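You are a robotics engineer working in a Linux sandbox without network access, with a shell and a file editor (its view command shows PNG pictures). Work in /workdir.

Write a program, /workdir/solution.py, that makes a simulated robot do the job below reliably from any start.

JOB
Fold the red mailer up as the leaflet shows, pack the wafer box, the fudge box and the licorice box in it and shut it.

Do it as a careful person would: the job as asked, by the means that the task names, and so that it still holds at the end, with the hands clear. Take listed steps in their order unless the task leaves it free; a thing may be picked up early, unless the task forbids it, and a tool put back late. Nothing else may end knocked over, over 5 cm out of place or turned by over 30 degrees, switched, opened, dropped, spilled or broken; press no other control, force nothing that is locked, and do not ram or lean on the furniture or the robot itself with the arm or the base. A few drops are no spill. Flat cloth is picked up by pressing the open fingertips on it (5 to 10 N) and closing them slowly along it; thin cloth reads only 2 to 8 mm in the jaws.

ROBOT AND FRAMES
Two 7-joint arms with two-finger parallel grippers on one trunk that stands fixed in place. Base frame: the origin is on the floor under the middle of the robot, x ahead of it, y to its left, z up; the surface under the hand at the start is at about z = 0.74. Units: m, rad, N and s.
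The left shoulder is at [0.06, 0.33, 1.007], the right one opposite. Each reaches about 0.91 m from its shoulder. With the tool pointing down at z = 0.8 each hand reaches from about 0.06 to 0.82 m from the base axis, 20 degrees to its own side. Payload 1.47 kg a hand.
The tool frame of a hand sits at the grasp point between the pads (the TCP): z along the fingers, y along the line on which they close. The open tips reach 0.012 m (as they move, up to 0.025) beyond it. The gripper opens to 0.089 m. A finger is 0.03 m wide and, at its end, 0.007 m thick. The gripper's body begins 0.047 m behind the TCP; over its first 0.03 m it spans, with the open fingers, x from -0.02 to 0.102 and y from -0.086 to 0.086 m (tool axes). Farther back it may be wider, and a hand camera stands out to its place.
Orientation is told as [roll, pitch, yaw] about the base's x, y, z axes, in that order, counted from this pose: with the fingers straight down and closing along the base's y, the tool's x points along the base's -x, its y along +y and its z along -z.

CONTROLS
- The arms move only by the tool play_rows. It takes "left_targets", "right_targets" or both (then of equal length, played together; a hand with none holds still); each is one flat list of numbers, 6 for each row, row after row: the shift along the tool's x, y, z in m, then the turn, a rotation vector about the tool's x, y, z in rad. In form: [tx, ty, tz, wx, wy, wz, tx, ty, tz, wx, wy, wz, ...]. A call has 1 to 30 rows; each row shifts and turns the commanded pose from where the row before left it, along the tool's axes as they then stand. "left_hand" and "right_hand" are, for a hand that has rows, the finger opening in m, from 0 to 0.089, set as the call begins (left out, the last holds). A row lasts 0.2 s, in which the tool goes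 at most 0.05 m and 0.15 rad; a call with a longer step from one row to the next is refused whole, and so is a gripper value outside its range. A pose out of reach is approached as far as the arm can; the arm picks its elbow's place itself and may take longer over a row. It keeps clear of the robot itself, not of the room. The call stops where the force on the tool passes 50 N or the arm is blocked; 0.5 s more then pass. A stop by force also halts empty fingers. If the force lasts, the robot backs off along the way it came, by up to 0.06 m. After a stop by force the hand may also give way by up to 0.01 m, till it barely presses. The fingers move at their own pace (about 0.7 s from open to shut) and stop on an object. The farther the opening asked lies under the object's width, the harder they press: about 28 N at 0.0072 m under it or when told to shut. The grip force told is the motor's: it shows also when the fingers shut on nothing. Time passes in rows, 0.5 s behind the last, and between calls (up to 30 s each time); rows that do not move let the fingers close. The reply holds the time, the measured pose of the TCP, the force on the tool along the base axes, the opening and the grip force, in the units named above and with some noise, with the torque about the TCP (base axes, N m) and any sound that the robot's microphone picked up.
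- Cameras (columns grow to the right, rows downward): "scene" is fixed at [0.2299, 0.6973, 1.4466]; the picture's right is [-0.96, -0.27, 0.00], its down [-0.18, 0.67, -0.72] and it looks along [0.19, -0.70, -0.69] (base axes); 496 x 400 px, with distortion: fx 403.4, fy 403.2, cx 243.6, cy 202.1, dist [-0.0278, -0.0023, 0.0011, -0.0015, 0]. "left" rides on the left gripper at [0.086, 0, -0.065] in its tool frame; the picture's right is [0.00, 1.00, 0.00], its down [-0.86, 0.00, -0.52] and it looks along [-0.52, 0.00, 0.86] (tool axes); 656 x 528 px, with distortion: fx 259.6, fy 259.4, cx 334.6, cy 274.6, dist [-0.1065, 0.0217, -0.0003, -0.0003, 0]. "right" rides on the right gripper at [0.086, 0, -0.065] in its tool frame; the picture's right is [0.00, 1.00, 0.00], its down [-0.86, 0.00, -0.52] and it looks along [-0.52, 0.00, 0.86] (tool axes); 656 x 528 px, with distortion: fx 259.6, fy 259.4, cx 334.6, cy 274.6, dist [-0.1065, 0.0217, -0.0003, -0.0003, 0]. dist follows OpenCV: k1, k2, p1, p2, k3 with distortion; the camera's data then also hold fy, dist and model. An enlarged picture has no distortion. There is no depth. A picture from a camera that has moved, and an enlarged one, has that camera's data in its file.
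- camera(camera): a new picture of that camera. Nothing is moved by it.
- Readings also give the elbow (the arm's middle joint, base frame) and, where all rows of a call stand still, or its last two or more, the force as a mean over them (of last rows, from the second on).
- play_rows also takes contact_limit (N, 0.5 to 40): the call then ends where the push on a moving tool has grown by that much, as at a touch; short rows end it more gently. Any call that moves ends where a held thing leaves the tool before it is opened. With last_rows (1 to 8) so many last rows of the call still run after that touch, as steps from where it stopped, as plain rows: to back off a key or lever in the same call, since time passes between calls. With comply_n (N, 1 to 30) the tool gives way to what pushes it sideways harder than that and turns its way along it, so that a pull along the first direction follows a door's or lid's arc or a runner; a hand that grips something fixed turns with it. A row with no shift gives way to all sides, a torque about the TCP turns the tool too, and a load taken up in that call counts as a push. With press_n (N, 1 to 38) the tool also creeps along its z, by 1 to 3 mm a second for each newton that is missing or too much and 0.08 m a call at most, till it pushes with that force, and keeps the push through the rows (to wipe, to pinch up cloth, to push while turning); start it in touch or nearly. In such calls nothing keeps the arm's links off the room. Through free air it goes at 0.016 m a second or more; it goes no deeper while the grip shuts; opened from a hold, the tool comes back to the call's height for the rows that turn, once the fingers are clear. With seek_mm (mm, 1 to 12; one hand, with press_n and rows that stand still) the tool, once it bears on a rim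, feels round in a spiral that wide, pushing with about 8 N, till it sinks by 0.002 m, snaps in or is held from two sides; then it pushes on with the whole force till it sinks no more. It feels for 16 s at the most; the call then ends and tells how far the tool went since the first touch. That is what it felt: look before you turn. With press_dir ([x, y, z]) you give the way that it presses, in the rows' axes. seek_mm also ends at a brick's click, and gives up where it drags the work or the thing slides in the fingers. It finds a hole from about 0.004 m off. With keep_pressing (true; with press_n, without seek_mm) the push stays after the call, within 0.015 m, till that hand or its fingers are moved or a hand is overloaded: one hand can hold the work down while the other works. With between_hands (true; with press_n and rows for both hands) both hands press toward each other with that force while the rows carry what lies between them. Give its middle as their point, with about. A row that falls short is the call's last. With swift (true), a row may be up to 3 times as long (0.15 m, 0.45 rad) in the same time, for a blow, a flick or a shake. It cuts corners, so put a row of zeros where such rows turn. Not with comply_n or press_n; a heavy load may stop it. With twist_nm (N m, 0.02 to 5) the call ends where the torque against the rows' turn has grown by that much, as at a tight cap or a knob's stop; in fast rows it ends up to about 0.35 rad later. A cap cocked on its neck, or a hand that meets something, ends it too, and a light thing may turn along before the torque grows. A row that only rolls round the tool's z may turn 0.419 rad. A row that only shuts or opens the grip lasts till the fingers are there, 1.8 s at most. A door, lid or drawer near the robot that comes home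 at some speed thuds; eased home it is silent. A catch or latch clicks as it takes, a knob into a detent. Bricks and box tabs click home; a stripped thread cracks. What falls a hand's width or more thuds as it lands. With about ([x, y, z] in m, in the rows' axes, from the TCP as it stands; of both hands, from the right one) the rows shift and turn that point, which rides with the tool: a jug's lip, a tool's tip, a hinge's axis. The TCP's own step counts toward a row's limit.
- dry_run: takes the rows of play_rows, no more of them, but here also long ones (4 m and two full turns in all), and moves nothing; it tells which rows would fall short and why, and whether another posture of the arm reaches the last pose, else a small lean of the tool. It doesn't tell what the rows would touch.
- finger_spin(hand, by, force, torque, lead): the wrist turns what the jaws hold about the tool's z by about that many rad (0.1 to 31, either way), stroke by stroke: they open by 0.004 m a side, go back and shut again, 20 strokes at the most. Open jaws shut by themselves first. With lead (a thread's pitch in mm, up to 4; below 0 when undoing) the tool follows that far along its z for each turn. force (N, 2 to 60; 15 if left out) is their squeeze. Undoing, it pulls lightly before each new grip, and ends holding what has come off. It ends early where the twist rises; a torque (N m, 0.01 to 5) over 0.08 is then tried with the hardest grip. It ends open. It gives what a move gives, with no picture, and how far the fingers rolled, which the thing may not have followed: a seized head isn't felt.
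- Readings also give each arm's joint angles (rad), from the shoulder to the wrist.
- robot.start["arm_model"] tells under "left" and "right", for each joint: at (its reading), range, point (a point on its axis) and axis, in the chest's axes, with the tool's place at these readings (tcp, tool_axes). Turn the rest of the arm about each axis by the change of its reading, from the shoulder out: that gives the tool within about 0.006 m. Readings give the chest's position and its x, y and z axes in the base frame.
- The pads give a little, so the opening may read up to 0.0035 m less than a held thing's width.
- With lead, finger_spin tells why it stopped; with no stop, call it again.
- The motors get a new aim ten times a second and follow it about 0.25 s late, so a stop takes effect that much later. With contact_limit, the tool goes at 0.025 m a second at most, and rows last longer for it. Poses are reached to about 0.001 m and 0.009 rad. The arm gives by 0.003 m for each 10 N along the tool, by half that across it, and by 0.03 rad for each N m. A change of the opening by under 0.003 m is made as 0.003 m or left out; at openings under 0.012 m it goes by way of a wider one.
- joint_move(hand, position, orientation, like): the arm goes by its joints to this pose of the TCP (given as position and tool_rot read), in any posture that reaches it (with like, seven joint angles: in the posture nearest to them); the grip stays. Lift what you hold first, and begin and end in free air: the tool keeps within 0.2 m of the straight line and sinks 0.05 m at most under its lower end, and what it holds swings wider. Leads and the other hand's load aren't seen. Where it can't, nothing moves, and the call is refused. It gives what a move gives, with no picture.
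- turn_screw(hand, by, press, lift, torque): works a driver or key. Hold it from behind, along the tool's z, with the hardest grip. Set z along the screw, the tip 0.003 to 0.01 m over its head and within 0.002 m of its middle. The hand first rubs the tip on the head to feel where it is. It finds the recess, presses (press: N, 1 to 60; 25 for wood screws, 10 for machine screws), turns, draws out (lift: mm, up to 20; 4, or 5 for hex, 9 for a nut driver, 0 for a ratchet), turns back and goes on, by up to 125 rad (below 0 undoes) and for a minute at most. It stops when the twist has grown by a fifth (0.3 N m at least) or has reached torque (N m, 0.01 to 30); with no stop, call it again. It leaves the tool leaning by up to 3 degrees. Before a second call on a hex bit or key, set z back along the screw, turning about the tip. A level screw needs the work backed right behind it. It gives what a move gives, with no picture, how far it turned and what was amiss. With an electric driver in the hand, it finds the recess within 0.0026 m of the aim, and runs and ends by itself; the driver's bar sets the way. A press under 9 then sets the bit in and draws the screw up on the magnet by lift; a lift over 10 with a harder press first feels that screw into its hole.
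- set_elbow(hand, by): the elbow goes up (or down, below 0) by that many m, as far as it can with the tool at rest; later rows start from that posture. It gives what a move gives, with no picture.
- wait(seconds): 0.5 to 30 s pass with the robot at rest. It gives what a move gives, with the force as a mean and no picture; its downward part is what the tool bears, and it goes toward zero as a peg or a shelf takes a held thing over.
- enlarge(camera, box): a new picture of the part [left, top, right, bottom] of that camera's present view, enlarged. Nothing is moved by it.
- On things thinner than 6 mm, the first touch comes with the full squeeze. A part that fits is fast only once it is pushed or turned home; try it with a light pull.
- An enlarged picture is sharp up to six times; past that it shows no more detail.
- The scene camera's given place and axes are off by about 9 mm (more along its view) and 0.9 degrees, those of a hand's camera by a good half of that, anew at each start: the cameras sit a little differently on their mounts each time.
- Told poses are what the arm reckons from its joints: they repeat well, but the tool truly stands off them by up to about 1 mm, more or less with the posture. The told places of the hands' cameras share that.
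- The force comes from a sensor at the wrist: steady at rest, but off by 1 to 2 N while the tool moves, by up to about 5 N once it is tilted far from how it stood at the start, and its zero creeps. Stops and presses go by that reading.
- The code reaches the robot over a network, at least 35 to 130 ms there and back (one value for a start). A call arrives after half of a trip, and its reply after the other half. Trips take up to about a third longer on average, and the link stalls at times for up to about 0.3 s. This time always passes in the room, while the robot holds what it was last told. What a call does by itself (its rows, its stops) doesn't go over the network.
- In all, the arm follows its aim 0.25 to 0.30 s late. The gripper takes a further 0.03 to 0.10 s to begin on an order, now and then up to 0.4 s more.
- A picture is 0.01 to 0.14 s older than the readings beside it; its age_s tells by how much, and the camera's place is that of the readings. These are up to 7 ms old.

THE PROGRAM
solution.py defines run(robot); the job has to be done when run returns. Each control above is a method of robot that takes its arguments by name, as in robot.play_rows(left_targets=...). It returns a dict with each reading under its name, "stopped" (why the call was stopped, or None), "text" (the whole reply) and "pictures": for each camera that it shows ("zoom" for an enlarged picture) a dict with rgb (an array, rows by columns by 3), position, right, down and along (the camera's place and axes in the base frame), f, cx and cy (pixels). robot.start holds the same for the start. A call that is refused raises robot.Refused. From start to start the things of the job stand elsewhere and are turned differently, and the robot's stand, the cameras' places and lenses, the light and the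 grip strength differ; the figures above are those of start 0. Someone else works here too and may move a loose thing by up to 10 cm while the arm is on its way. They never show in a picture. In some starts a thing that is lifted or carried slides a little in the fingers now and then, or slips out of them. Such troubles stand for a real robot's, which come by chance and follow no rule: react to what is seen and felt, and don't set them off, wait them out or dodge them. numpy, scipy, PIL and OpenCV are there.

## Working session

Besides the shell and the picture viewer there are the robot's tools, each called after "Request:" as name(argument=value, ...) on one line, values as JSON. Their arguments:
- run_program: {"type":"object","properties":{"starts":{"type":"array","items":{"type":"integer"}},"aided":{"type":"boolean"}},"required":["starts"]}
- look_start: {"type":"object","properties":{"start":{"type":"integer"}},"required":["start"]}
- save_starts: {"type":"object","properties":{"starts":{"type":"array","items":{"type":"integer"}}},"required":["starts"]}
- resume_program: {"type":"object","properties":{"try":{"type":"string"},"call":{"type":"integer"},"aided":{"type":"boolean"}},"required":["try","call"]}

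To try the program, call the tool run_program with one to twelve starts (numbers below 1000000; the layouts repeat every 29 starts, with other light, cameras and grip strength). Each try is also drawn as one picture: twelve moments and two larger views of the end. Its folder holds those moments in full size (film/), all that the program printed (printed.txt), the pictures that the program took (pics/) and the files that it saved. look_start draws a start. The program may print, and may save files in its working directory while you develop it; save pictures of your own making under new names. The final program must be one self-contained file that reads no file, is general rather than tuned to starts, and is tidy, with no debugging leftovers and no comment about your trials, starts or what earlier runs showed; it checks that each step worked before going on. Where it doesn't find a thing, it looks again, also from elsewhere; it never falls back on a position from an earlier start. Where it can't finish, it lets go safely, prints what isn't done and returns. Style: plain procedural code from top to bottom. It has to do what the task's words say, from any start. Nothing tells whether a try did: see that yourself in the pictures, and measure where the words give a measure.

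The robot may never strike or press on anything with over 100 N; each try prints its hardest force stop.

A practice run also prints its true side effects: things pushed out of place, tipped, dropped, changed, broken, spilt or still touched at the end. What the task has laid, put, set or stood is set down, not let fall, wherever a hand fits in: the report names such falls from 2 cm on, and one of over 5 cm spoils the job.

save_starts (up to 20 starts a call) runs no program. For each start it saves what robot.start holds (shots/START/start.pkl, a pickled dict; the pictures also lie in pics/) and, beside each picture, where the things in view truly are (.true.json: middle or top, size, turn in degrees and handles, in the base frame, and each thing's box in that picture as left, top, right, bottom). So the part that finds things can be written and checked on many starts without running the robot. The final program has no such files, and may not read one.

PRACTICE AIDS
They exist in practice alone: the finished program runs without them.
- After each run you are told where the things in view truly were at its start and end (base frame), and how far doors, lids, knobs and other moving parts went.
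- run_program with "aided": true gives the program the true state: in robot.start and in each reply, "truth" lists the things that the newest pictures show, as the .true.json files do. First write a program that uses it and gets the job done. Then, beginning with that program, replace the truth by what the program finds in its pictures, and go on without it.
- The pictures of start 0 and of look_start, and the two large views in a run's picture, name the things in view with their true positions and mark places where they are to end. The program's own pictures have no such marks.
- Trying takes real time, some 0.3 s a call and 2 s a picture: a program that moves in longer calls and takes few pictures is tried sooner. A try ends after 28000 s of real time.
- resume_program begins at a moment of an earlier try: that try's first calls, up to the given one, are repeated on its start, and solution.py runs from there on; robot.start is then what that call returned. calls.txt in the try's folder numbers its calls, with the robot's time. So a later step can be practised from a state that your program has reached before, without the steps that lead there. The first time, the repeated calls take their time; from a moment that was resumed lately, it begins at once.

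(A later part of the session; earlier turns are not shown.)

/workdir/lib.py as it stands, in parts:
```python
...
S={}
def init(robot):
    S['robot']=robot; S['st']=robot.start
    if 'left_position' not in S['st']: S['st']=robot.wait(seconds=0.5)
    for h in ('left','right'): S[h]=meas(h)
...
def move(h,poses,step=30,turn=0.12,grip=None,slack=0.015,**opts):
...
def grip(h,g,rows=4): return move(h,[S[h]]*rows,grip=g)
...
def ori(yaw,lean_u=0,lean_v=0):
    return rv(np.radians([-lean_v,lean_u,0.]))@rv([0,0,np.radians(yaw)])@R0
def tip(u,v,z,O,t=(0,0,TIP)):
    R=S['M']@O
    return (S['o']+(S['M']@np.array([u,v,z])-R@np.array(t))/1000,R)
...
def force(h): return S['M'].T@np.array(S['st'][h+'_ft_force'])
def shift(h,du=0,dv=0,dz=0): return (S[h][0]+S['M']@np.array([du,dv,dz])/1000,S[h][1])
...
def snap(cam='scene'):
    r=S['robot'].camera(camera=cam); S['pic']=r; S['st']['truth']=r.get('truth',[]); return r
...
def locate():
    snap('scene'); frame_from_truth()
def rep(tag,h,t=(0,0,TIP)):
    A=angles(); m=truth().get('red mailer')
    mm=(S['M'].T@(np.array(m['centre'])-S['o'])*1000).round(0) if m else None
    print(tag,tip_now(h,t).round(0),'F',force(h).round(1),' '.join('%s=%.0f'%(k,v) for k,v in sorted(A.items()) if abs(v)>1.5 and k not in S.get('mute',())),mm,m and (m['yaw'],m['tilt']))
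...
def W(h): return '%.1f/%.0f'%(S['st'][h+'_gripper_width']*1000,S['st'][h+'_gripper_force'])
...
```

```bash
cd /workdir && cat lib.py && echo ------- && cat e1.py
```

```text
import numpy as np, cv2, json, pickle, time
from scipy.spatial.transform import Rotation as Rot
from PIL import Image
np.set_printoptions(precision=2, suppress=True, linewidth=200)
R0 = np.diag([-1.0, 1.0, -1.0])
TIP=24.2; ZT=0.740
L,R_='left','right'
def rot_of(rpy): return Rot.from_euler('xyz', rpy).as_matrix() @ R0
def rpy_of(R): return Rot.from_matrix(R @ R0.T).as_euler('xyz')
def rv(v): return Rot.from_rotvec(v).as_matrix()
def rvec(R): return Rot.from_matrix(R).as_rotvec()
def cosd(a): return np.cos(np.radians(a))
def sind(a): return np.sin(np.radians(a))
S={}
def init(robot):
    S['robot']=robot; S['st']=robot.start
    if 'left_position' not in S['st']: S['st']=robot.wait(seconds=0.5)
    for h in ('left','right'): S[h]=meas(h)
def meas(h): return np.array(S['st'][h+'_position']), rot_of(S['st'][h+'_tool_rot'])
def rows_for(pose, poses):
    p,R=pose; out=[]
    for q,Q in poses:
        out+=list(R.T@(q-p))+list(rvec(R.T@Q)); p,R=q,Q
    return [float(x) for x in out]
def interp(a,b,n):
    w=rvec(a[1].T@b[1])
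    return [(a[0]+(b[0]-a[0])*(i+1)/n, a[1]@rv(w*(i+1)/n)) for i in range(n)]
def extra(r):
    return [l for l in r['text'].split('\n') if not l.startswith(('stops so far','t: ','left_','right_','chest ','left joints allow','right joints allow'))]
def move(h,poses,step=30,turn=0.12,grip=None,slack=0.015,**opts):
    fine=[]; cur=S[h]
    for nxt in poses:
        n=int(max(1,np.ceil(np.linalg.norm(nxt[0]-cur[0])*1000/step),np.ceil(np.linalg.norm(rvec(cur[1].T@nxt[1]))/turn)))
        fine+=interp(cur,nxt,n); cur=nxt
    while fine:
        part=fine[:30]; kw=dict(opts); kw[h+'_targets']=rows_for(S[h],part)
        if grip is not None: kw[h+'_hand']=grip/1000
        r=S['robot'].play_rows(**kw); S['st']=r; S[h]=part[-1]
        e=[l for l in extra(r) if 'left the tool' not in l]
        if e and not (r['stopped'] and 'as much as was asked' in r['stopped'] and len(e)==1): print('TEXT',' / '.join(e)[:300])
        if r['stopped'] or 'press_n' in opts: S[h]=meas(h)
        elif np.linalg.norm(meas(h)[0]-S[h][0])>slack or 'out of reach' in r['text']: raise RuntimeError('SHORT %s %s %s'%(h,(meas(h)[0]-S[h][0])*1000,r[h+'_joint angles']))
        if r['stopped'] and 'left the tool' in r['stopped']:
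            k=int(np.argmin([np.linalg.norm(q-S[h][0])+0.2*np.linalg.norm(rvec(Q.T@S[h][1])) for q,Q in part]))
            fine=interp(S[h],fine[k],2)+fine[k+1:]; continue
        if r['stopped']: break
        fine=fine[30:]
    return r
def wait(s=0.5):
    S['st']=S['robot'].wait(seconds=s); return S['st']
def grip(h,g,rows=4): return move(h,[S[h]]*rows,grip=g)
def hold(h,n=20,rows=8,tilt=0.2,**kw):
    e=np.array([0.06,0.33 if h=='left' else -0.33,0])-S[h][0]*[1,1,0]; e=tilt*e/np.linalg.norm(e)+[0,0,-1]; e/=np.linalg.norm(e)
    r=S['robot'].play_rows(**{h+'_targets':[0.]*6*rows},press_n=n,keep_pressing=True,press_dir=[float(x) for x in S[h][1].T@e],**kw); S['st']=r; S[h]=meas(h)
    if extra(r): print('HOLD',extra(r))
# ---- kinematics (zero pose of the arms)
def chain(h):
    s=1 if h=='right' else -1; y=-0.33*s
    pts=np.array([[.06,y,1.007],[.06,y,1.007],[.06,y,1.3],[.1125,y,1.3],[.035,y,1.6425],[.035,y,1.6425],[-.041,y,1.7395]])
    ax=np.array([[0,0,s],[0,1,0]]*3+[[0,0,s]],float)
    return pts,ax,np.array([-.041,y,1.8893]),np.diag([-1.,-1,1])
def fk(h,q):
    pts,ax,tcp,Rt=chain(h); R=np.eye(3); t=np.zeros(3); P=[];A=[]
    for i in range(7):
        P.append(R@pts[i]+t); A.append(R@ax[i]); Q=rv(ax[i]*q[i]); t=t+R@(pts[i]-Q@pts[i]); R=R@Q
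    return np.array(P),np.array(A),R@tcp+t,R@Rt
def ik(h,p,R,q3=0.0):
    s=1 if h=='right' else -1; w=p-R[:,2]*0.247
    q=np.array([s*np.arctan2(w[1]+0.33*s,w[0]-0.06),0.2,q3,2.1,0,0.9,0]); free=[0,1,3,4,5,6]
    Q=fk(h,q)[3]; d=Q.T@R; q[6]=s*np.arctan2(d[1,0]-d[0,1],d[0,0]+d[1,1])
    for k in range(80):
        P,A,t,Q=fk(h,q); e=np.r_[p-t,0.3*rvec(R@Q.T)]
        if np.linalg.norm(e)<1e-4: break
        J=np.vstack([np.cross(A,t-P).T,0.3*A.T])[:,free]
        dq=J.T@np.linalg.solve(J@J.T+4e-4*np.eye(6),e); q[free]+=dq*min(1,0.3/np.abs(dq).max())
    q[6]=(q[6]+np.pi)%(2*np.pi)-np.pi
    return q,np.linalg.norm(e)
def jump(h,pose,q3=0.0):
    q,e=ik(h,*pose,q3)
    r=S['robot'].joint_move(hand=h,position=[float(x) for x in pose[0]],orientation=[float(x) for x in rpy_of(pose[1])],like=[float(x) for x in np.clip(q,-3.0,3.0)]); S['st']=r; S[h]=meas(h)
    if extra(r) or np.abs(q-r[h+'_joint angles']).max()>0.3: print('JUMP',h,q,r[h+'_joint angles'],extra(r))
# ---- mailer frame, mm
def ori(yaw,lean_u=0,lean_v=0):
    return rv(np.radians([-lean_v,lean_u,0.]))@rv([0,0,np.radians(yaw)])@R0
def tip(u,v,z,O,t=(0,0,TIP)):
    R=S['M']@O
    return (S['o']+(S['M']@np.array([u,v,z])-R@np.array(t))/1000,R)
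def tip_now(h,t=(0,0,TIP)):
    p,R=meas(h); return S['M'].T@((p-S['o'])*1000+R@np.array(t))
def force(h): return S['M'].T@np.array(S['st'][h+'_ft_force'])
def shift(h,du=0,dv=0,dz=0): return (S[h][0]+S['M']@np.array([du,dv,dz])/1000,S[h][1])
def tl(g): return (0,0,float(np.interp(g,[0,20,50,65,89],[24.2,25.2,22.8,19.7,12])))
def lead(O,d): return (15.4*np.sign(O[:,0]@np.array(d,float)),0,TIP)
def at(H,d,r,z,O,N): return tip(H[0]+d[0]*r,H[1]+d[1]*r,z,O,N)
def radial(h,H,d,N):
    p=tip_now(h,N); return (p[:2]-H)@d,p[2]
def place_hold(h,u,v,O,n=26,z=3,top=50,g=0):
    c=np.array([[x,y,0] for x in(-15.4,15.4) for y in(-4.7-g/2,4.7+g/2)]); low=-(c@O.T)[:,2].min(); t=tl(g)
    move(h,[tip(u,v,z+low+top,O,t),tip(u,v,z+low+6,O,t)],grip=g)
    move(h,[tip(u,v,z+low-6,O,t)],step=2,contact_limit=4)
    hold(h,n)
def unhold(h,dz=80):
    move(h,[shift(h,dz=dz)],slack=0.04); S[h]=meas(h)
def first_lift(h,H,d,L,yaw,n=10,top=33,dz=-2,rows=16,stay=False):
    H=np.array(H,float); d=np.array(d,float); O=ori(yaw,-2*d[0],-2*d[1]); N=lead(O,[-d[0],-d[1],0])
    move(h,[at(H,d,L+6,40,O,N),at(H,d,L+6,8,O,N)],grip=0)
    move(h,[at(H,d,L+6,-6,O,N)],step=2,contact_limit=2)
    z0=tip_now(h,N)[2]
    move(h,[at(H,d,L+6,z0+0.8,O,N)])
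    move(h,[at(H,d,L-8,z0+0.8,O,N)],step=1,contact_limit=3)
    r0,z1=radial(h,H,d,N); move(h,[at(H,d,r0+1,z0+0.8,O,N),at(H,d,r0+0.5,z0+dz,O,N)])
    e=[float(x) for x in O.T@np.array([-d[0],-d[1],0])]
    move(h,[S[h]]*5+[at(H,d,L*np.cos(a)+r0+0.5-L,z0+dz+L*np.sin(a),O,N) for a in np.radians(np.linspace(0,1,rows+1)[1:]**1.3*top)],press_n=n,press_dir=e)
    print('r0 %.1f z0 %.1f'%(r0,z0),end=' '); rep('lifted',h,N); ok=force(h)[:2]@d>1.5
    if stay and ok: return z0,O,N,ok
    move(h,[shift(h,10*d[0],10*d[1],0),at(H,d,L+16,z0+L*np.sin(np.radians(top)),O,N)]); S[h]=meas(h)
    return z0,O,N,ok
def corner_at(th,L,depth):
    a=np.radians(th); rc=L if th<90 else L-depth
    r=rc*np.cos(a)+1.5*np.sin(a); z=1.5+rc*np.sin(a)-1.5*np.cos(a)
    return r,(z-depth if th<90 else z)
def swing(h,H,d,L,O,N,a0,a1,z0,depth=15):
    H=np.array(H,float); d=np.array(d,float); P=[]
    d0=min(depth,corner_at(a0,L,0)[1]-z0-1)
    for b in np.linspace(a0,a1,int(abs(a1-a0)/6)+2):
        dep=np.interp(b,[45,75],[d0,depth]) if a0<45 else depth
        r,z=corner_at(b,L,dep)
        P.append(at(H,d,r-np.interp(b,[20,70],[4,1.5]),z,O,N))
    r,z=corner_at(a0,L,d0 if a0<45 else depth)
    move(h,[at(H,d,r+8,max(z,tip_now(h,N)[2]),O,N),at(H,d,r+8,z,O,N)]+P)
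# ---- truth aids
SHORTN=lambda k:k.replace('left ','L').replace('right ','R').replace(' wall','').replace('wall ','').replace(' ','').replace('frontear','fe').replace('backear','be').replace('lidwing','w').replace('tuckflap','tuck')
def truth(r=None):
    return {t['name'].replace('red mailer ',''):t for t in (r or S['st']).get('truth',[])}
def angles(r=None): return {SHORTN(k):t['now'] for k,t in truth(r).items() if 'now' in t}
def snap(cam='scene'):
    r=S['robot'].camera(camera=cam); S['pic']=r; S['st']['truth']=r.get('truth',[]); return r
def frame_from_truth():
    T=truth(); m=T['red mailer']; c=np.array(m['centre']); a=np.radians(m['yaw']+90); num=0; den=0
    R=rv([0,0,a])
    for k,(u,v) in {'front wall':(-51.5,0),'back wall':(51.5,0),'left outer wall':(0,93.4),'right outer wall':(0,-93.4)}.items():
        if k in T:
            d=R.T@(np.array(T[k]['pivot'])-c)*1000; num+=u*d[1]-v*d[0]; den+=u*u+v*v
    a+=num/(den+12000)
    S['o']=np.array([c[0],c[1],ZT]); S['M']=rv([0,0,a]); print('frame %.3f %.3f %.1f'%(c[0],c[1],np.degrees(a)))
def locate():
    snap('scene'); frame_from_truth()
def rep(tag,h,t=(0,0,TIP)):
    A=angles(); m=truth().get('red mailer')
    mm=(S['M'].T@(np.array(m['centre'])-S['o'])*1000).round(0) if m else None
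    print(tag,tip_now(h,t).round(0),'F',force(h).round(1),' '.join('%s=%.0f'%(k,v) for k,v in sorted(A.items()) if abs(v)>1.5 and k not in S.get('mute',())),mm,m and (m['yaw'],m['tilt']))
def post(h): print(h,np.array(S['st'][h+'_joint angles']),np.array(S['st'][h+'_elbow']))
def endpos():
    A=angles(); a=np.radians(np.cumsum([A.get('back',0),A.get('lid',0),A.get('tuck',0)]))
    L=np.array([63.1,100,55.6]); return 51.5+L@np.cos(a),1.5+L@np.sin(a),a[-1]
def sweep(v,H,O,N,z0,angs,inter):
    ue,ze,_=endpos(); print('end %.0f %.0f'%(ue,ze))
    move('left',[tip(ue+12,v,max(tip_now(L,N)[2],ze),O,N),tip(ue+10,v,z0+max(1.5,ze-20),O,N)])
    move('left',[tip(ue-15,v,z0+max(1.5,ze-20),O,N)],step=1,contact_limit=1.5)
    u0=tip_now('left',N)[0]; r=np.hypot(u0-H,ze); a0=np.degrees(np.arctan2(ze,u0-H))
    back=[]
    for th in angs:
        if th<a0: continue
        P=[]
        for b in np.linspace(a0,th,6)[1:]:
            rr=r-np.interp(b,*inter); dz=np.interp(b,[0,30,60,90,140],[min(20,ze-z0-1.5)]*2+[20,20,0])
            P.append(tip(H+rr*cosd(b),v,rr*sind(b)-dz,O,N))
        move('left',P,step=12); a0=th; back=P[::-1]+back
        rep('th%d'%th,'left',N)
    return back
def W(h): return '%.1f/%.0f'%(S['st'][h+'_gripper_width']*1000,S['st'][h+'_gripper_force'])
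def ear(h,s,th,gmin=10,dwell=3,log=False):
    sg=1 if h==L else -1; z=38
    uw=51.5+z/np.tan(np.radians(th))
    def P(w,v,g,dz=0):
        O=ori(90*sg,0,sg*np.interp(v,[90,122],[62,56]))@rv([0,0,np.radians(10*sg if s>0 else 0)])
        return tip(s*(uw-(w-g/2)),sg*v,z+dz,O,(15.4,0,tl(g)[2]))
    move(h,[P(-25,165,46,25),P(-25,122,46)],grip=46)
    move(h,[P(w,v,46) for w,v in ((10,120),(26,108),(33,90),(33,83))],step=8)
    for g,v in ((33,72),(25,66),(17,64),(gmin,64)):
        move(h,[P(g+0.5,v,g)]*2,grip=g)
        if log: rep('g'+W(h),h)
    wait(dwell); rep('shut '+W(h),h)
    move(h,[P(26,72,32),P(32,85,32),P(32,110,32),P(32,165,32,25)],step=12,grip=32)
def base_hold(h,n=26):
    sg=1 if h==L else -1; O=ori(8*sg,-6,8*sg)
    jump(h,tip(-5,48*sg,130,O),0.5*sg); place_hold(h,0,48*sg,O,n,top=70)
def raise_side(h,log=True):
    sg=1 if h==L else -1; N=(15.4,0,TIP); N2=(-15.4,0,TIP); O=lambda l:ori(90*sg,0,l*sg); u=-16
    for k in range(3):
        z0,_,_,ok=first_lift(h,(u,160*sg),(0,sg),64,90*sg,n=7,top=57,rows=22,stay=True)
        if ok: break
    else: return
    P=lambda v,z,l,n=N:tip(u,sg*v,z,O(l),n)
    for k in ((189,46,0),(184,40,30),(182,40,60)):
        move(h,[P(*k)],step=8,slack=0.04)
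        if log: rep('t%d'%k[2],h,N)
    for A in ((30,45),(60,75,90)):
        move(h,[P(93.4+np.interp(a,[20,90],[100,112])*cosd(a),1.5+np.interp(a,[20,90],[100,112])*sind(a),62) for a in A],step=14,slack=0.04)
        if log: rep('a%d'%A[-1],h,N)
    for F in ((28,),(45,60),(75,95)):
        move(h,[P(93.4-22*sind(f)+1.5*cosd(f),64.5+22*cosd(f)+1.5*sind(f),62,N2) for f in F],step=8,slack=0.04)
        if log: rep('f%d'%F[-1],h,N2)
    wait(5); move(h,[P(75,110,62,N2),P(110,150,62,N2),P(215,150,62,N2)],slack=0.04); S[h]=meas(h); rep('side rest',h,N)
def roll_side(h,log=True):
    sg=1 if h==L else -1; O=ori(180,-27,0)
    P=lambda w,z,g:tip(5,sg*(w+g/2),z,O,tl(g))
    jump(h,P(180,150,54),0.3*sg); post(h)
    for g,pts in ((54,[(170,75),(125,85),(90,92),(66,90)]),(54,[(54,76),(48,56)]),(44,[(52,38)]),(30,[(66,28)]),(22,[(73,28)]*2),(14,[(81,30)]*2),(8,[(86,31)]*3),(3,[(88.5,31)]*3)):
        move(h,[P(w,z,g) for w,z in pts],step=10,grip=g)
        if log: rep('g%d '%g+W(h),h,tl(g))
    for z in (28,26,24,22):
        r=move(h,[P(88.5,z,3)]); rep('z%d '%z+W(h),h)
        if 'click' in r['text']: print({k:v for k,v in r.items() if k not in('text','truth','pictures') and not k.startswith(('left','right'))}); return True
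-------
def run(robot):
    init(robot); locate(); S['mute']=('Rbe','Rfe','Lbe','Lfe'); h=L
    for k in range(7):
        r=move(h,[shift(h,dz=-2)]); rep('z '+W(h),h)
        if 'click' in r['text'] or force(h)[2]>33: break
    print({k:v for k,v in r.items() if k not in('text','truth','pictures') and not k.startswith(('left','right'))})
    snap(h); grip(h,30); rep('open',h); move(h,[shift(h,du=-40,dz=90)],slack=.04); snap(h); rep('away',h)
```

Request:
resume_program(try="059_start4", call=154, aided=true)

```text
start 4: the program ran to its end; ended at 362 s after 12 calls; force stops 0; side effects: treat box is still touched; treat box right front ear is still touched; picture: runs/067_start4/film.png
truly, at the start (base frame, m): red mailer middle [0.41, 0.077, 0.741], turned -91.0 degrees; wafer box middle [0.384, -0.244, 0.758], turned 83.0 degrees; red mailer inside top [0.414, 0.077, 0.743], turned -91.0 degrees; fudge box middle [0.469, -0.247, 0.759], turned 88.0 degrees; licorice box middle [0.554, -0.25, 0.758], turned 93.0 degrees; red mailer back wall middle [0.493, 0.075, 0.741], turned to -0.0 degrees (shut 90.0, open 0.0); treat board middle [0.469, -0.247, 0.744], turned 88.0 degrees; red mailer left back ear middle [0.495, 0.187, 0.741], turned to 0.0 degrees (shut 90.0, open 0.0); red mailer left outer wall middle [0.413, 0.202, 0.741], turned to -0.0 degrees (shut 90.0, open 0.0); red mailer lid middle [0.575, 0.073, 0.741], turned to -0.0 degrees (shut 90.0, open 0.0); red mailer front wall middle [0.328, 0.079, 0.741], turned to 0.0 degrees (shut 90.0, open 0.0); red mailer right back ear middle [0.489, -0.038, 0.741], turned to 0.0 degrees (shut 90.0, open 0.0); red mailer right outer wall middle [0.407, -0.048, 0.741], turned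 to -0.0 degrees (shut 90.0, open 0.0); red mailer left wall top middle [0.414, 0.237, 0.741], turned to -0.0 degrees (shut 90.0, open 0.0); red mailer left lid wing middle [0.577, 0.178, 0.741], turned to 0.0 degrees (shut 90.0, open 0.0); red mailer left front ear middle [0.331, 0.191, 0.741], turned to -0.0 degrees (shut 90.0, open 0.0)
truly, at the end (base frame, m): red mailer middle [0.427, 0.132, 0.741], turned -93.0 degrees; red mailer inside top [0.431, 0.132, 0.743], turned -93.0 degrees; fudge box middle [0.469, -0.247, 0.759], turned 88.0 degrees; licorice box middle [0.554, -0.25, 0.758], turned 93.0 degrees; red mailer right front ear middle [0.393, 0.046, 0.771], turned to 95.7 degrees (shut 90.0, open 0.0); red mailer right back ear middle [0.454, 0.043, 0.774], turned to 95.7 degrees (shut 90.0, open 0.0); red mailer left inner wall middle [0.432, 0.236, 0.809], turned to 71.8 degrees (shut 90.0, open 0.0); red mailer front wall middle [0.376, 0.135, 0.773], turned to 90.4 degrees (shut 90.0, open 0.0); red mailer back wall middle [0.481, 0.129, 0.773], turned to 84.4 degrees (shut 90.0, open 0.0); red mailer right outer wall middle [0.42, 0.007, 0.742], turned to 0.0 degrees (shut 90.0, open 0.0); red mailer left front ear middle [0.403, 0.224, 0.771], turned to 89.3 degrees (shut 90.0, open 0.0); red mailer left wall top middle [0.434, 0.265, 0.794], turned to 35.8 degrees (shut 90.0, open 0.0); red mailer left outer wall middle [0.433, 0.245, 0.766], turned to 51.7 degrees (shut 90.0, open 0.0); red mailer left lid wing middle [0.496, 0.234, 0.854], turned to -1.4 degrees (shut 90.0, open 0.0); red mailer right wall top middle [0.418, -0.027, 0.742], turned to -0.0 degrees (shut 90.0, open 0.0); red mailer left back ear middle [0.464, 0.221, 0.774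], turned to 88.4 degrees (shut 90.0, open 0.0)
truly, parts that move: red mailer back wall turns from 90 (shut) to 0 (open) degrees: -0 at the start, -0 to 86.6 on the way, 84.4 at the end; red mailer left back ear turns from 90 (shut) to 0 (open) degrees: 0 at the start, 0 to 93.9 on the way, 88.4 at the end; red mailer left outer wall turns from 90 (shut) to 0 (open) degrees: -0 at the start, -0 to 90.5 on the way, 51.7 at the end; red mailer lid turns from 90 (shut) to 0 (open) degrees: -0 at the start, -0.8 to 0.1 on the way, 0.1 at the end; red mailer front wall turns from 90 (shut) to 0 (open) degrees: 0 at the start, 0 to 90.5 on the way, 90.4 at the end; red mailer right back ear turns from 90 (shut) to 0 (open) degrees: 0 at the start, 0 to 95.7 on the way, 95.7 at the end; red mailer right outer wall turns from 90 (shut) to 0 (open) degrees: -0 at the start, -0 to -0 on the way, 0 at the end; red mailer left wall top turns from 90 (shut) to 0 (open) degrees: -0 at the start, -0 to 64.8 on the way, 35.8 at the end
frame 0.427 0.132 -3.1
z 9.2/20 [ 5. 90. 21.] F [-1.7  2.7 11.3] Linner=120 Louter=90 Ltop=59 back=84 front=90 [0. 0. 1.] (-93.0, 0)
z 9.2/19 [ 5. 90. 21.] F [-9.3  4.  25.1] Linner=120 Louter=90 Ltop=60 back=84 front=90 [0. 0. 1.] (-93.0, 0)
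z 9.2/20 [ 5. 90. 20.] F [-9.4  4.4 28.6] Linner=119 Louter=90 Ltop=61 back=84 front=90 [0. 0. 1.] (-93.0, 0)
z 9.2/19 [ 6. 90. 19.] F [-9.   4.3 28.9] Linner=118 Louter=90 Ltop=62 back=84 front=90 [0. 0. 1.] (-93.0, 0)
z 9.6/20 [ 6. 90. 17.] F [-8.1  4.4 29.4] Linner=117 Louter=90 Ltop=62 back=84 front=90 [0. 0. 1.] (-93.0, 0)
z 9.6/20 [ 7. 90. 16.] F [-7.   3.6 29.3] Linner=116 Louter=90 Ltop=63 back=84 front=90 [0. 0. 1.] (-93.0, 0)
z 9.6/20 [ 7. 90. 15.] F [-6.8  4.  29.8] Linner=116 Louter=90 Ltop=64 back=84 front=90 [0. 0. 1.] (-93.0, 0)
{'stopped': None, 't': 356.2, 'chest position': [-0.001, -0.0002, 1.007], 'chest axes': [[1.0, 0.0, 0.001], [0.0, 1.0, 0.0003], [-0.001, -0.0003, 1.0]]}
open [ 7. 90. 15.] F [-0.1  0.8  1.2] Linner=112 Louter=90 Ltop=57 back=84 front=90 [0. 0. 1.] (-93.0, 0)
away [-35.  90.  97.] F [-0.8  0.2  0. ] Linner=72 Louter=52 Ltop=36 back=84 front=90 [0. 0. 1.] (-93.0, 0)
```

```bash
cd /workdir
cat > e1.py <<'EOF'
def run(robot):
    init(robot); locate(); S['mute']=('Rbe','Rfe','Lbe','Lfe'); h=L; sg=1
    rep('start '+W(h),h)
    P=lambda u,z,l:tip(u,90*sg,z,ori(180,-l,0))
    move(h,[P(5,24,27)]*3,grip=14); rep('loose '+W(h),h)
    move(h,[P(14,30,36)],step=5); rep('lean '+W(h),h)
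    move(h,[P(14,30,36)]*3,grip=9); rep('g9 '+W(h),h)
    for z in (28,26,24,22,20,18,16,14):
        r=move(h,[P(14,z,36)]); rep('z%d '%z+W(h),h)
        if 'click' in r['text'] or force(h)[2]>33: break
    print([k for k in r.keys()])
    snap(h); grip(h,30); rep('open',h); move(h,[shift(h,du=-40,dz=90)],slack=.04); snap(h); rep('away',h)
EOF
cat lib.py e1.py > solution.py; sed -n '/^def run/,$p' runs/059_start4/solution.py; sed -n '/^def raise_side/,/^def run/p' runs/059_start4/solution.py; cat runs/059_start4/printed.txt | tail -30
```

```text
def run(robot):
    init(robot); locate(); S['mute']=('Rbe','Rfe'); h=L
    jump(h,tip(0,245,90,ori(90,0,-1)),0); post(h)
    for k in range(3):
        z0,O,N,ok=first_lift(h,(0,160),(0,1),67,90,n=7,top=40,rows=16)
        if ok: break
    raise_side(h,z0); post(h); roll_side(h)
    grip(h,2,6); rep('g2 '+W(h),h)
    snap(h); grip(h,30); rep('open',h); move(h,[shift(h,du=-40,dz=90)]); snap(h); rep('away',h)
def raise_side(h,z0,log=True):
    sg=1 if h==L else -1; N=(15.4,0,TIP); O=lambda l:ori(90*sg,0,l*sg)
    move(h,[tip(0,sg*236,z0+20,O(0),N),tip(0,sg*234,z0+1.5,O(0),N)])
    move(h,[tip(0,sg*215,z0+1.5,O(0),N)],step=1,contact_limit=1.5); r0=sg*tip_now(h,N)[1]-93.4; print('r0 %.1f'%r0)
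    K=np.array([(0,r0,0),(4,r0-2.5,12),(11,r0-7,36),(20,r0-14,56),(35,114,62),(60,110,62),(105,110,62)]); a0=0
    for a1 in (11,35,105):
        P=[]
        for a in np.linspace(a0,a1,9)[1:]:
            r,l=np.interp(a,K[:,0],K[:,1]),np.interp(a,K[:,0],K[:,2]); P.append(tip(0,sg*(93.4+r*cosd(a)),max(z0+1.5+r*sind(a),z0+1+30.8*sind(l)),O(l),N))
        move(h,P,step=14); a0=a1
        if log: rep('a%d'%a1,h,N)
    wait(5); move(h,[tip(0,sg*130,125,O(62),N),tip(0,sg*215,140,O(62),N)]); rep('side rest',h,N)
def roll_side(h,log=True):
    sg=1 if h==L else -1; O=ori(180,-27,0)
    P=lambda w,z,g:tip(5,sg*(w+g/2),z,O,tl(g))
    jump(h,P(200,150,64)); print(S['st'][h+'_joint angles'])
    for g,pts in ((64,[(195,95),(100,108),(66,108)]),(64,[(50,95),(44,76),(44,58)]),(52,[(45,48)]),(44,[(52,38)]),(30,[(66,30)]),(18,[(78,26)]),(8,[(86,26)]*4)):
        move(h,[P(w,z,g) for w,z in pts],step=10,grip=g)
        if log: rep('g%d %.1f %.0f'%(g,S['st'][h+'_gripper_width']*1000,S['st'][h+'_gripper_force']),h,tl(g))
    snap(h); grip(h,30); rep('open',h); move(h,[shift(h,du=-40,dz=90)]); snap(h); rep('away',h)
def roll_side(h,log=True):
    sg=1 if h==L else -1; O=ori(180,-27,0)
    P=lambda w,z,g:tip(5,sg*(w+g/2),z,O,tl(g))
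    jump(h,P(200,150,54),0.3*sg); post(h)
    for g,pts in ((54,[(195,95),(100,108),(66,108)]),(54,[(52,95),(48,76),(48,56)]),(44,[(52,38)]),(30,[(66,28)]),(18,[(78,22)]),(8,[(86,20)]*4)):
        move(h,[P(w,z,g) for w,z in pts],step=10,grip=g)
        if log: rep('g%d '%g+W(h),h,tl(g))
def run(robot):
frame 0.426 0.132 -3.1
left [-0.12 -0.11  0.01  2.52 -0.03  0.73 -1.72] [0.08 0.33 1.3 ]
r0 66.8 z0 0.2 lifted [  0. 216.  42.] F [-0.2  5.6  1.5] Lfe=96 Linner=15 Louter=3 Ltop=16 back=87 front=90 [0. 0. 1.] (-93.0, 0)
r0 133.4
a11 [  2. 221.  27.] F [-1.5  7.9  1.8] Lfe=96 Linner=10 Ltop=12 back=87 front=90 [0. 0. 1.] (-93.0, 0)
a35 [  1. 187.  67.] F [0.9 2.5 0.8] Lbe=94 Linner=50 Louter=2 Ltop=16 back=87 front=90 [1. 0. 1.] (-93.0, 0)
a105 [  0.  65. 107.] F [0.8 1.6 1.7] Lbe=94 Lfe=96 Linner=76 Louter=70 Ltop=17 back=87 front=90 [1. 0. 1.] (-93.0, 0)
side rest [ -0. 215. 139.] F [-0.1  1.1  0. ] Lbe=94 Lfe=96 Linner=43 Ltop=6 back=87 front=90 [1. 0. 1.] (-93.0, 0)
left [-0.66  0.33  0.07  2.13  0.77  1.52 -2.6 ] [0.18 0.41 1.27]
left [-0.34 -0.52  0.33  2.86  0.57  0.36 -0.57] [-0.03  0.28  1.29]
g54 54.0/0 [  6.  93. 109.] F [-0.9  0.7  0.3] Lbe=94 Lfe=96 Linner=58 Louter=79 Ltop=10 back=87 front=90 [1. 0. 1.] (-93.0, 0)
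g54 54.0/0 [ 6. 74. 57.] F [-0.   0.3  1.4] Lbe=94 Lfe=96 Linner=102 Louter=87 Ltop=15 back=84 front=90 [1. 0. 1.] (-93.0, 0)
g44 44.4/1 [ 6. 73. 39.] F [-0.5  0.6  1.4] Lbe=94 Lfe=96 Linner=119 Louter=90 Ltop=15 back=84 front=90 [1. 0. 1.] (-93.0, 0)
g30 30.0/1 [ 6. 80. 30.] F [ 0.4 -0.7  1.1] Lbe=90 Lfe=93 Linner=137 Louter=90 Ltop=15 back=84 front=90 [1. 0. 1.] (-93.0, 0)
g18 18.5/2 [ 6. 86. 24.] F [ 0.5 -1.9  2.1] Lbe=90 Lfe=90 Linner=127 Louter=90 Ltop=40 back=84 front=90 [1. 0. 1.] (-93.0, 0)
g8 10.7/8 [ 6. 89. 21.] F [-0.5  0.4  5.8] Lbe=90 Lfe=90 Linner=123 Louter=90 Ltop=54 back=84 front=90 [1. 0. 1.] (-93.0, 0)
g2 9.2/19 [ 6. 90. 21.] F [2.1 1.5 3.2] Lbe=90 Lfe=90 Linner=121 Louter=90 Ltop=59 back=84 front=90 [1. 0. 1.] (-93.0, 0)
open [ 5. 90. 22.] F [-1.3 -0.5  0. ] Lbe=90 Lfe=90 Linner=119 Louter=90 Ltop=48 back=84 front=90 [1. 0. 1.] (-93.0, 0)
away [-35.  90. 111.] F [-0.6  0.2  0. ] Lfe=89 Linner=72 Louter=51 Ltop=30 back=84 front=90 [1. 0. 1.] (-93.0, 0)
```

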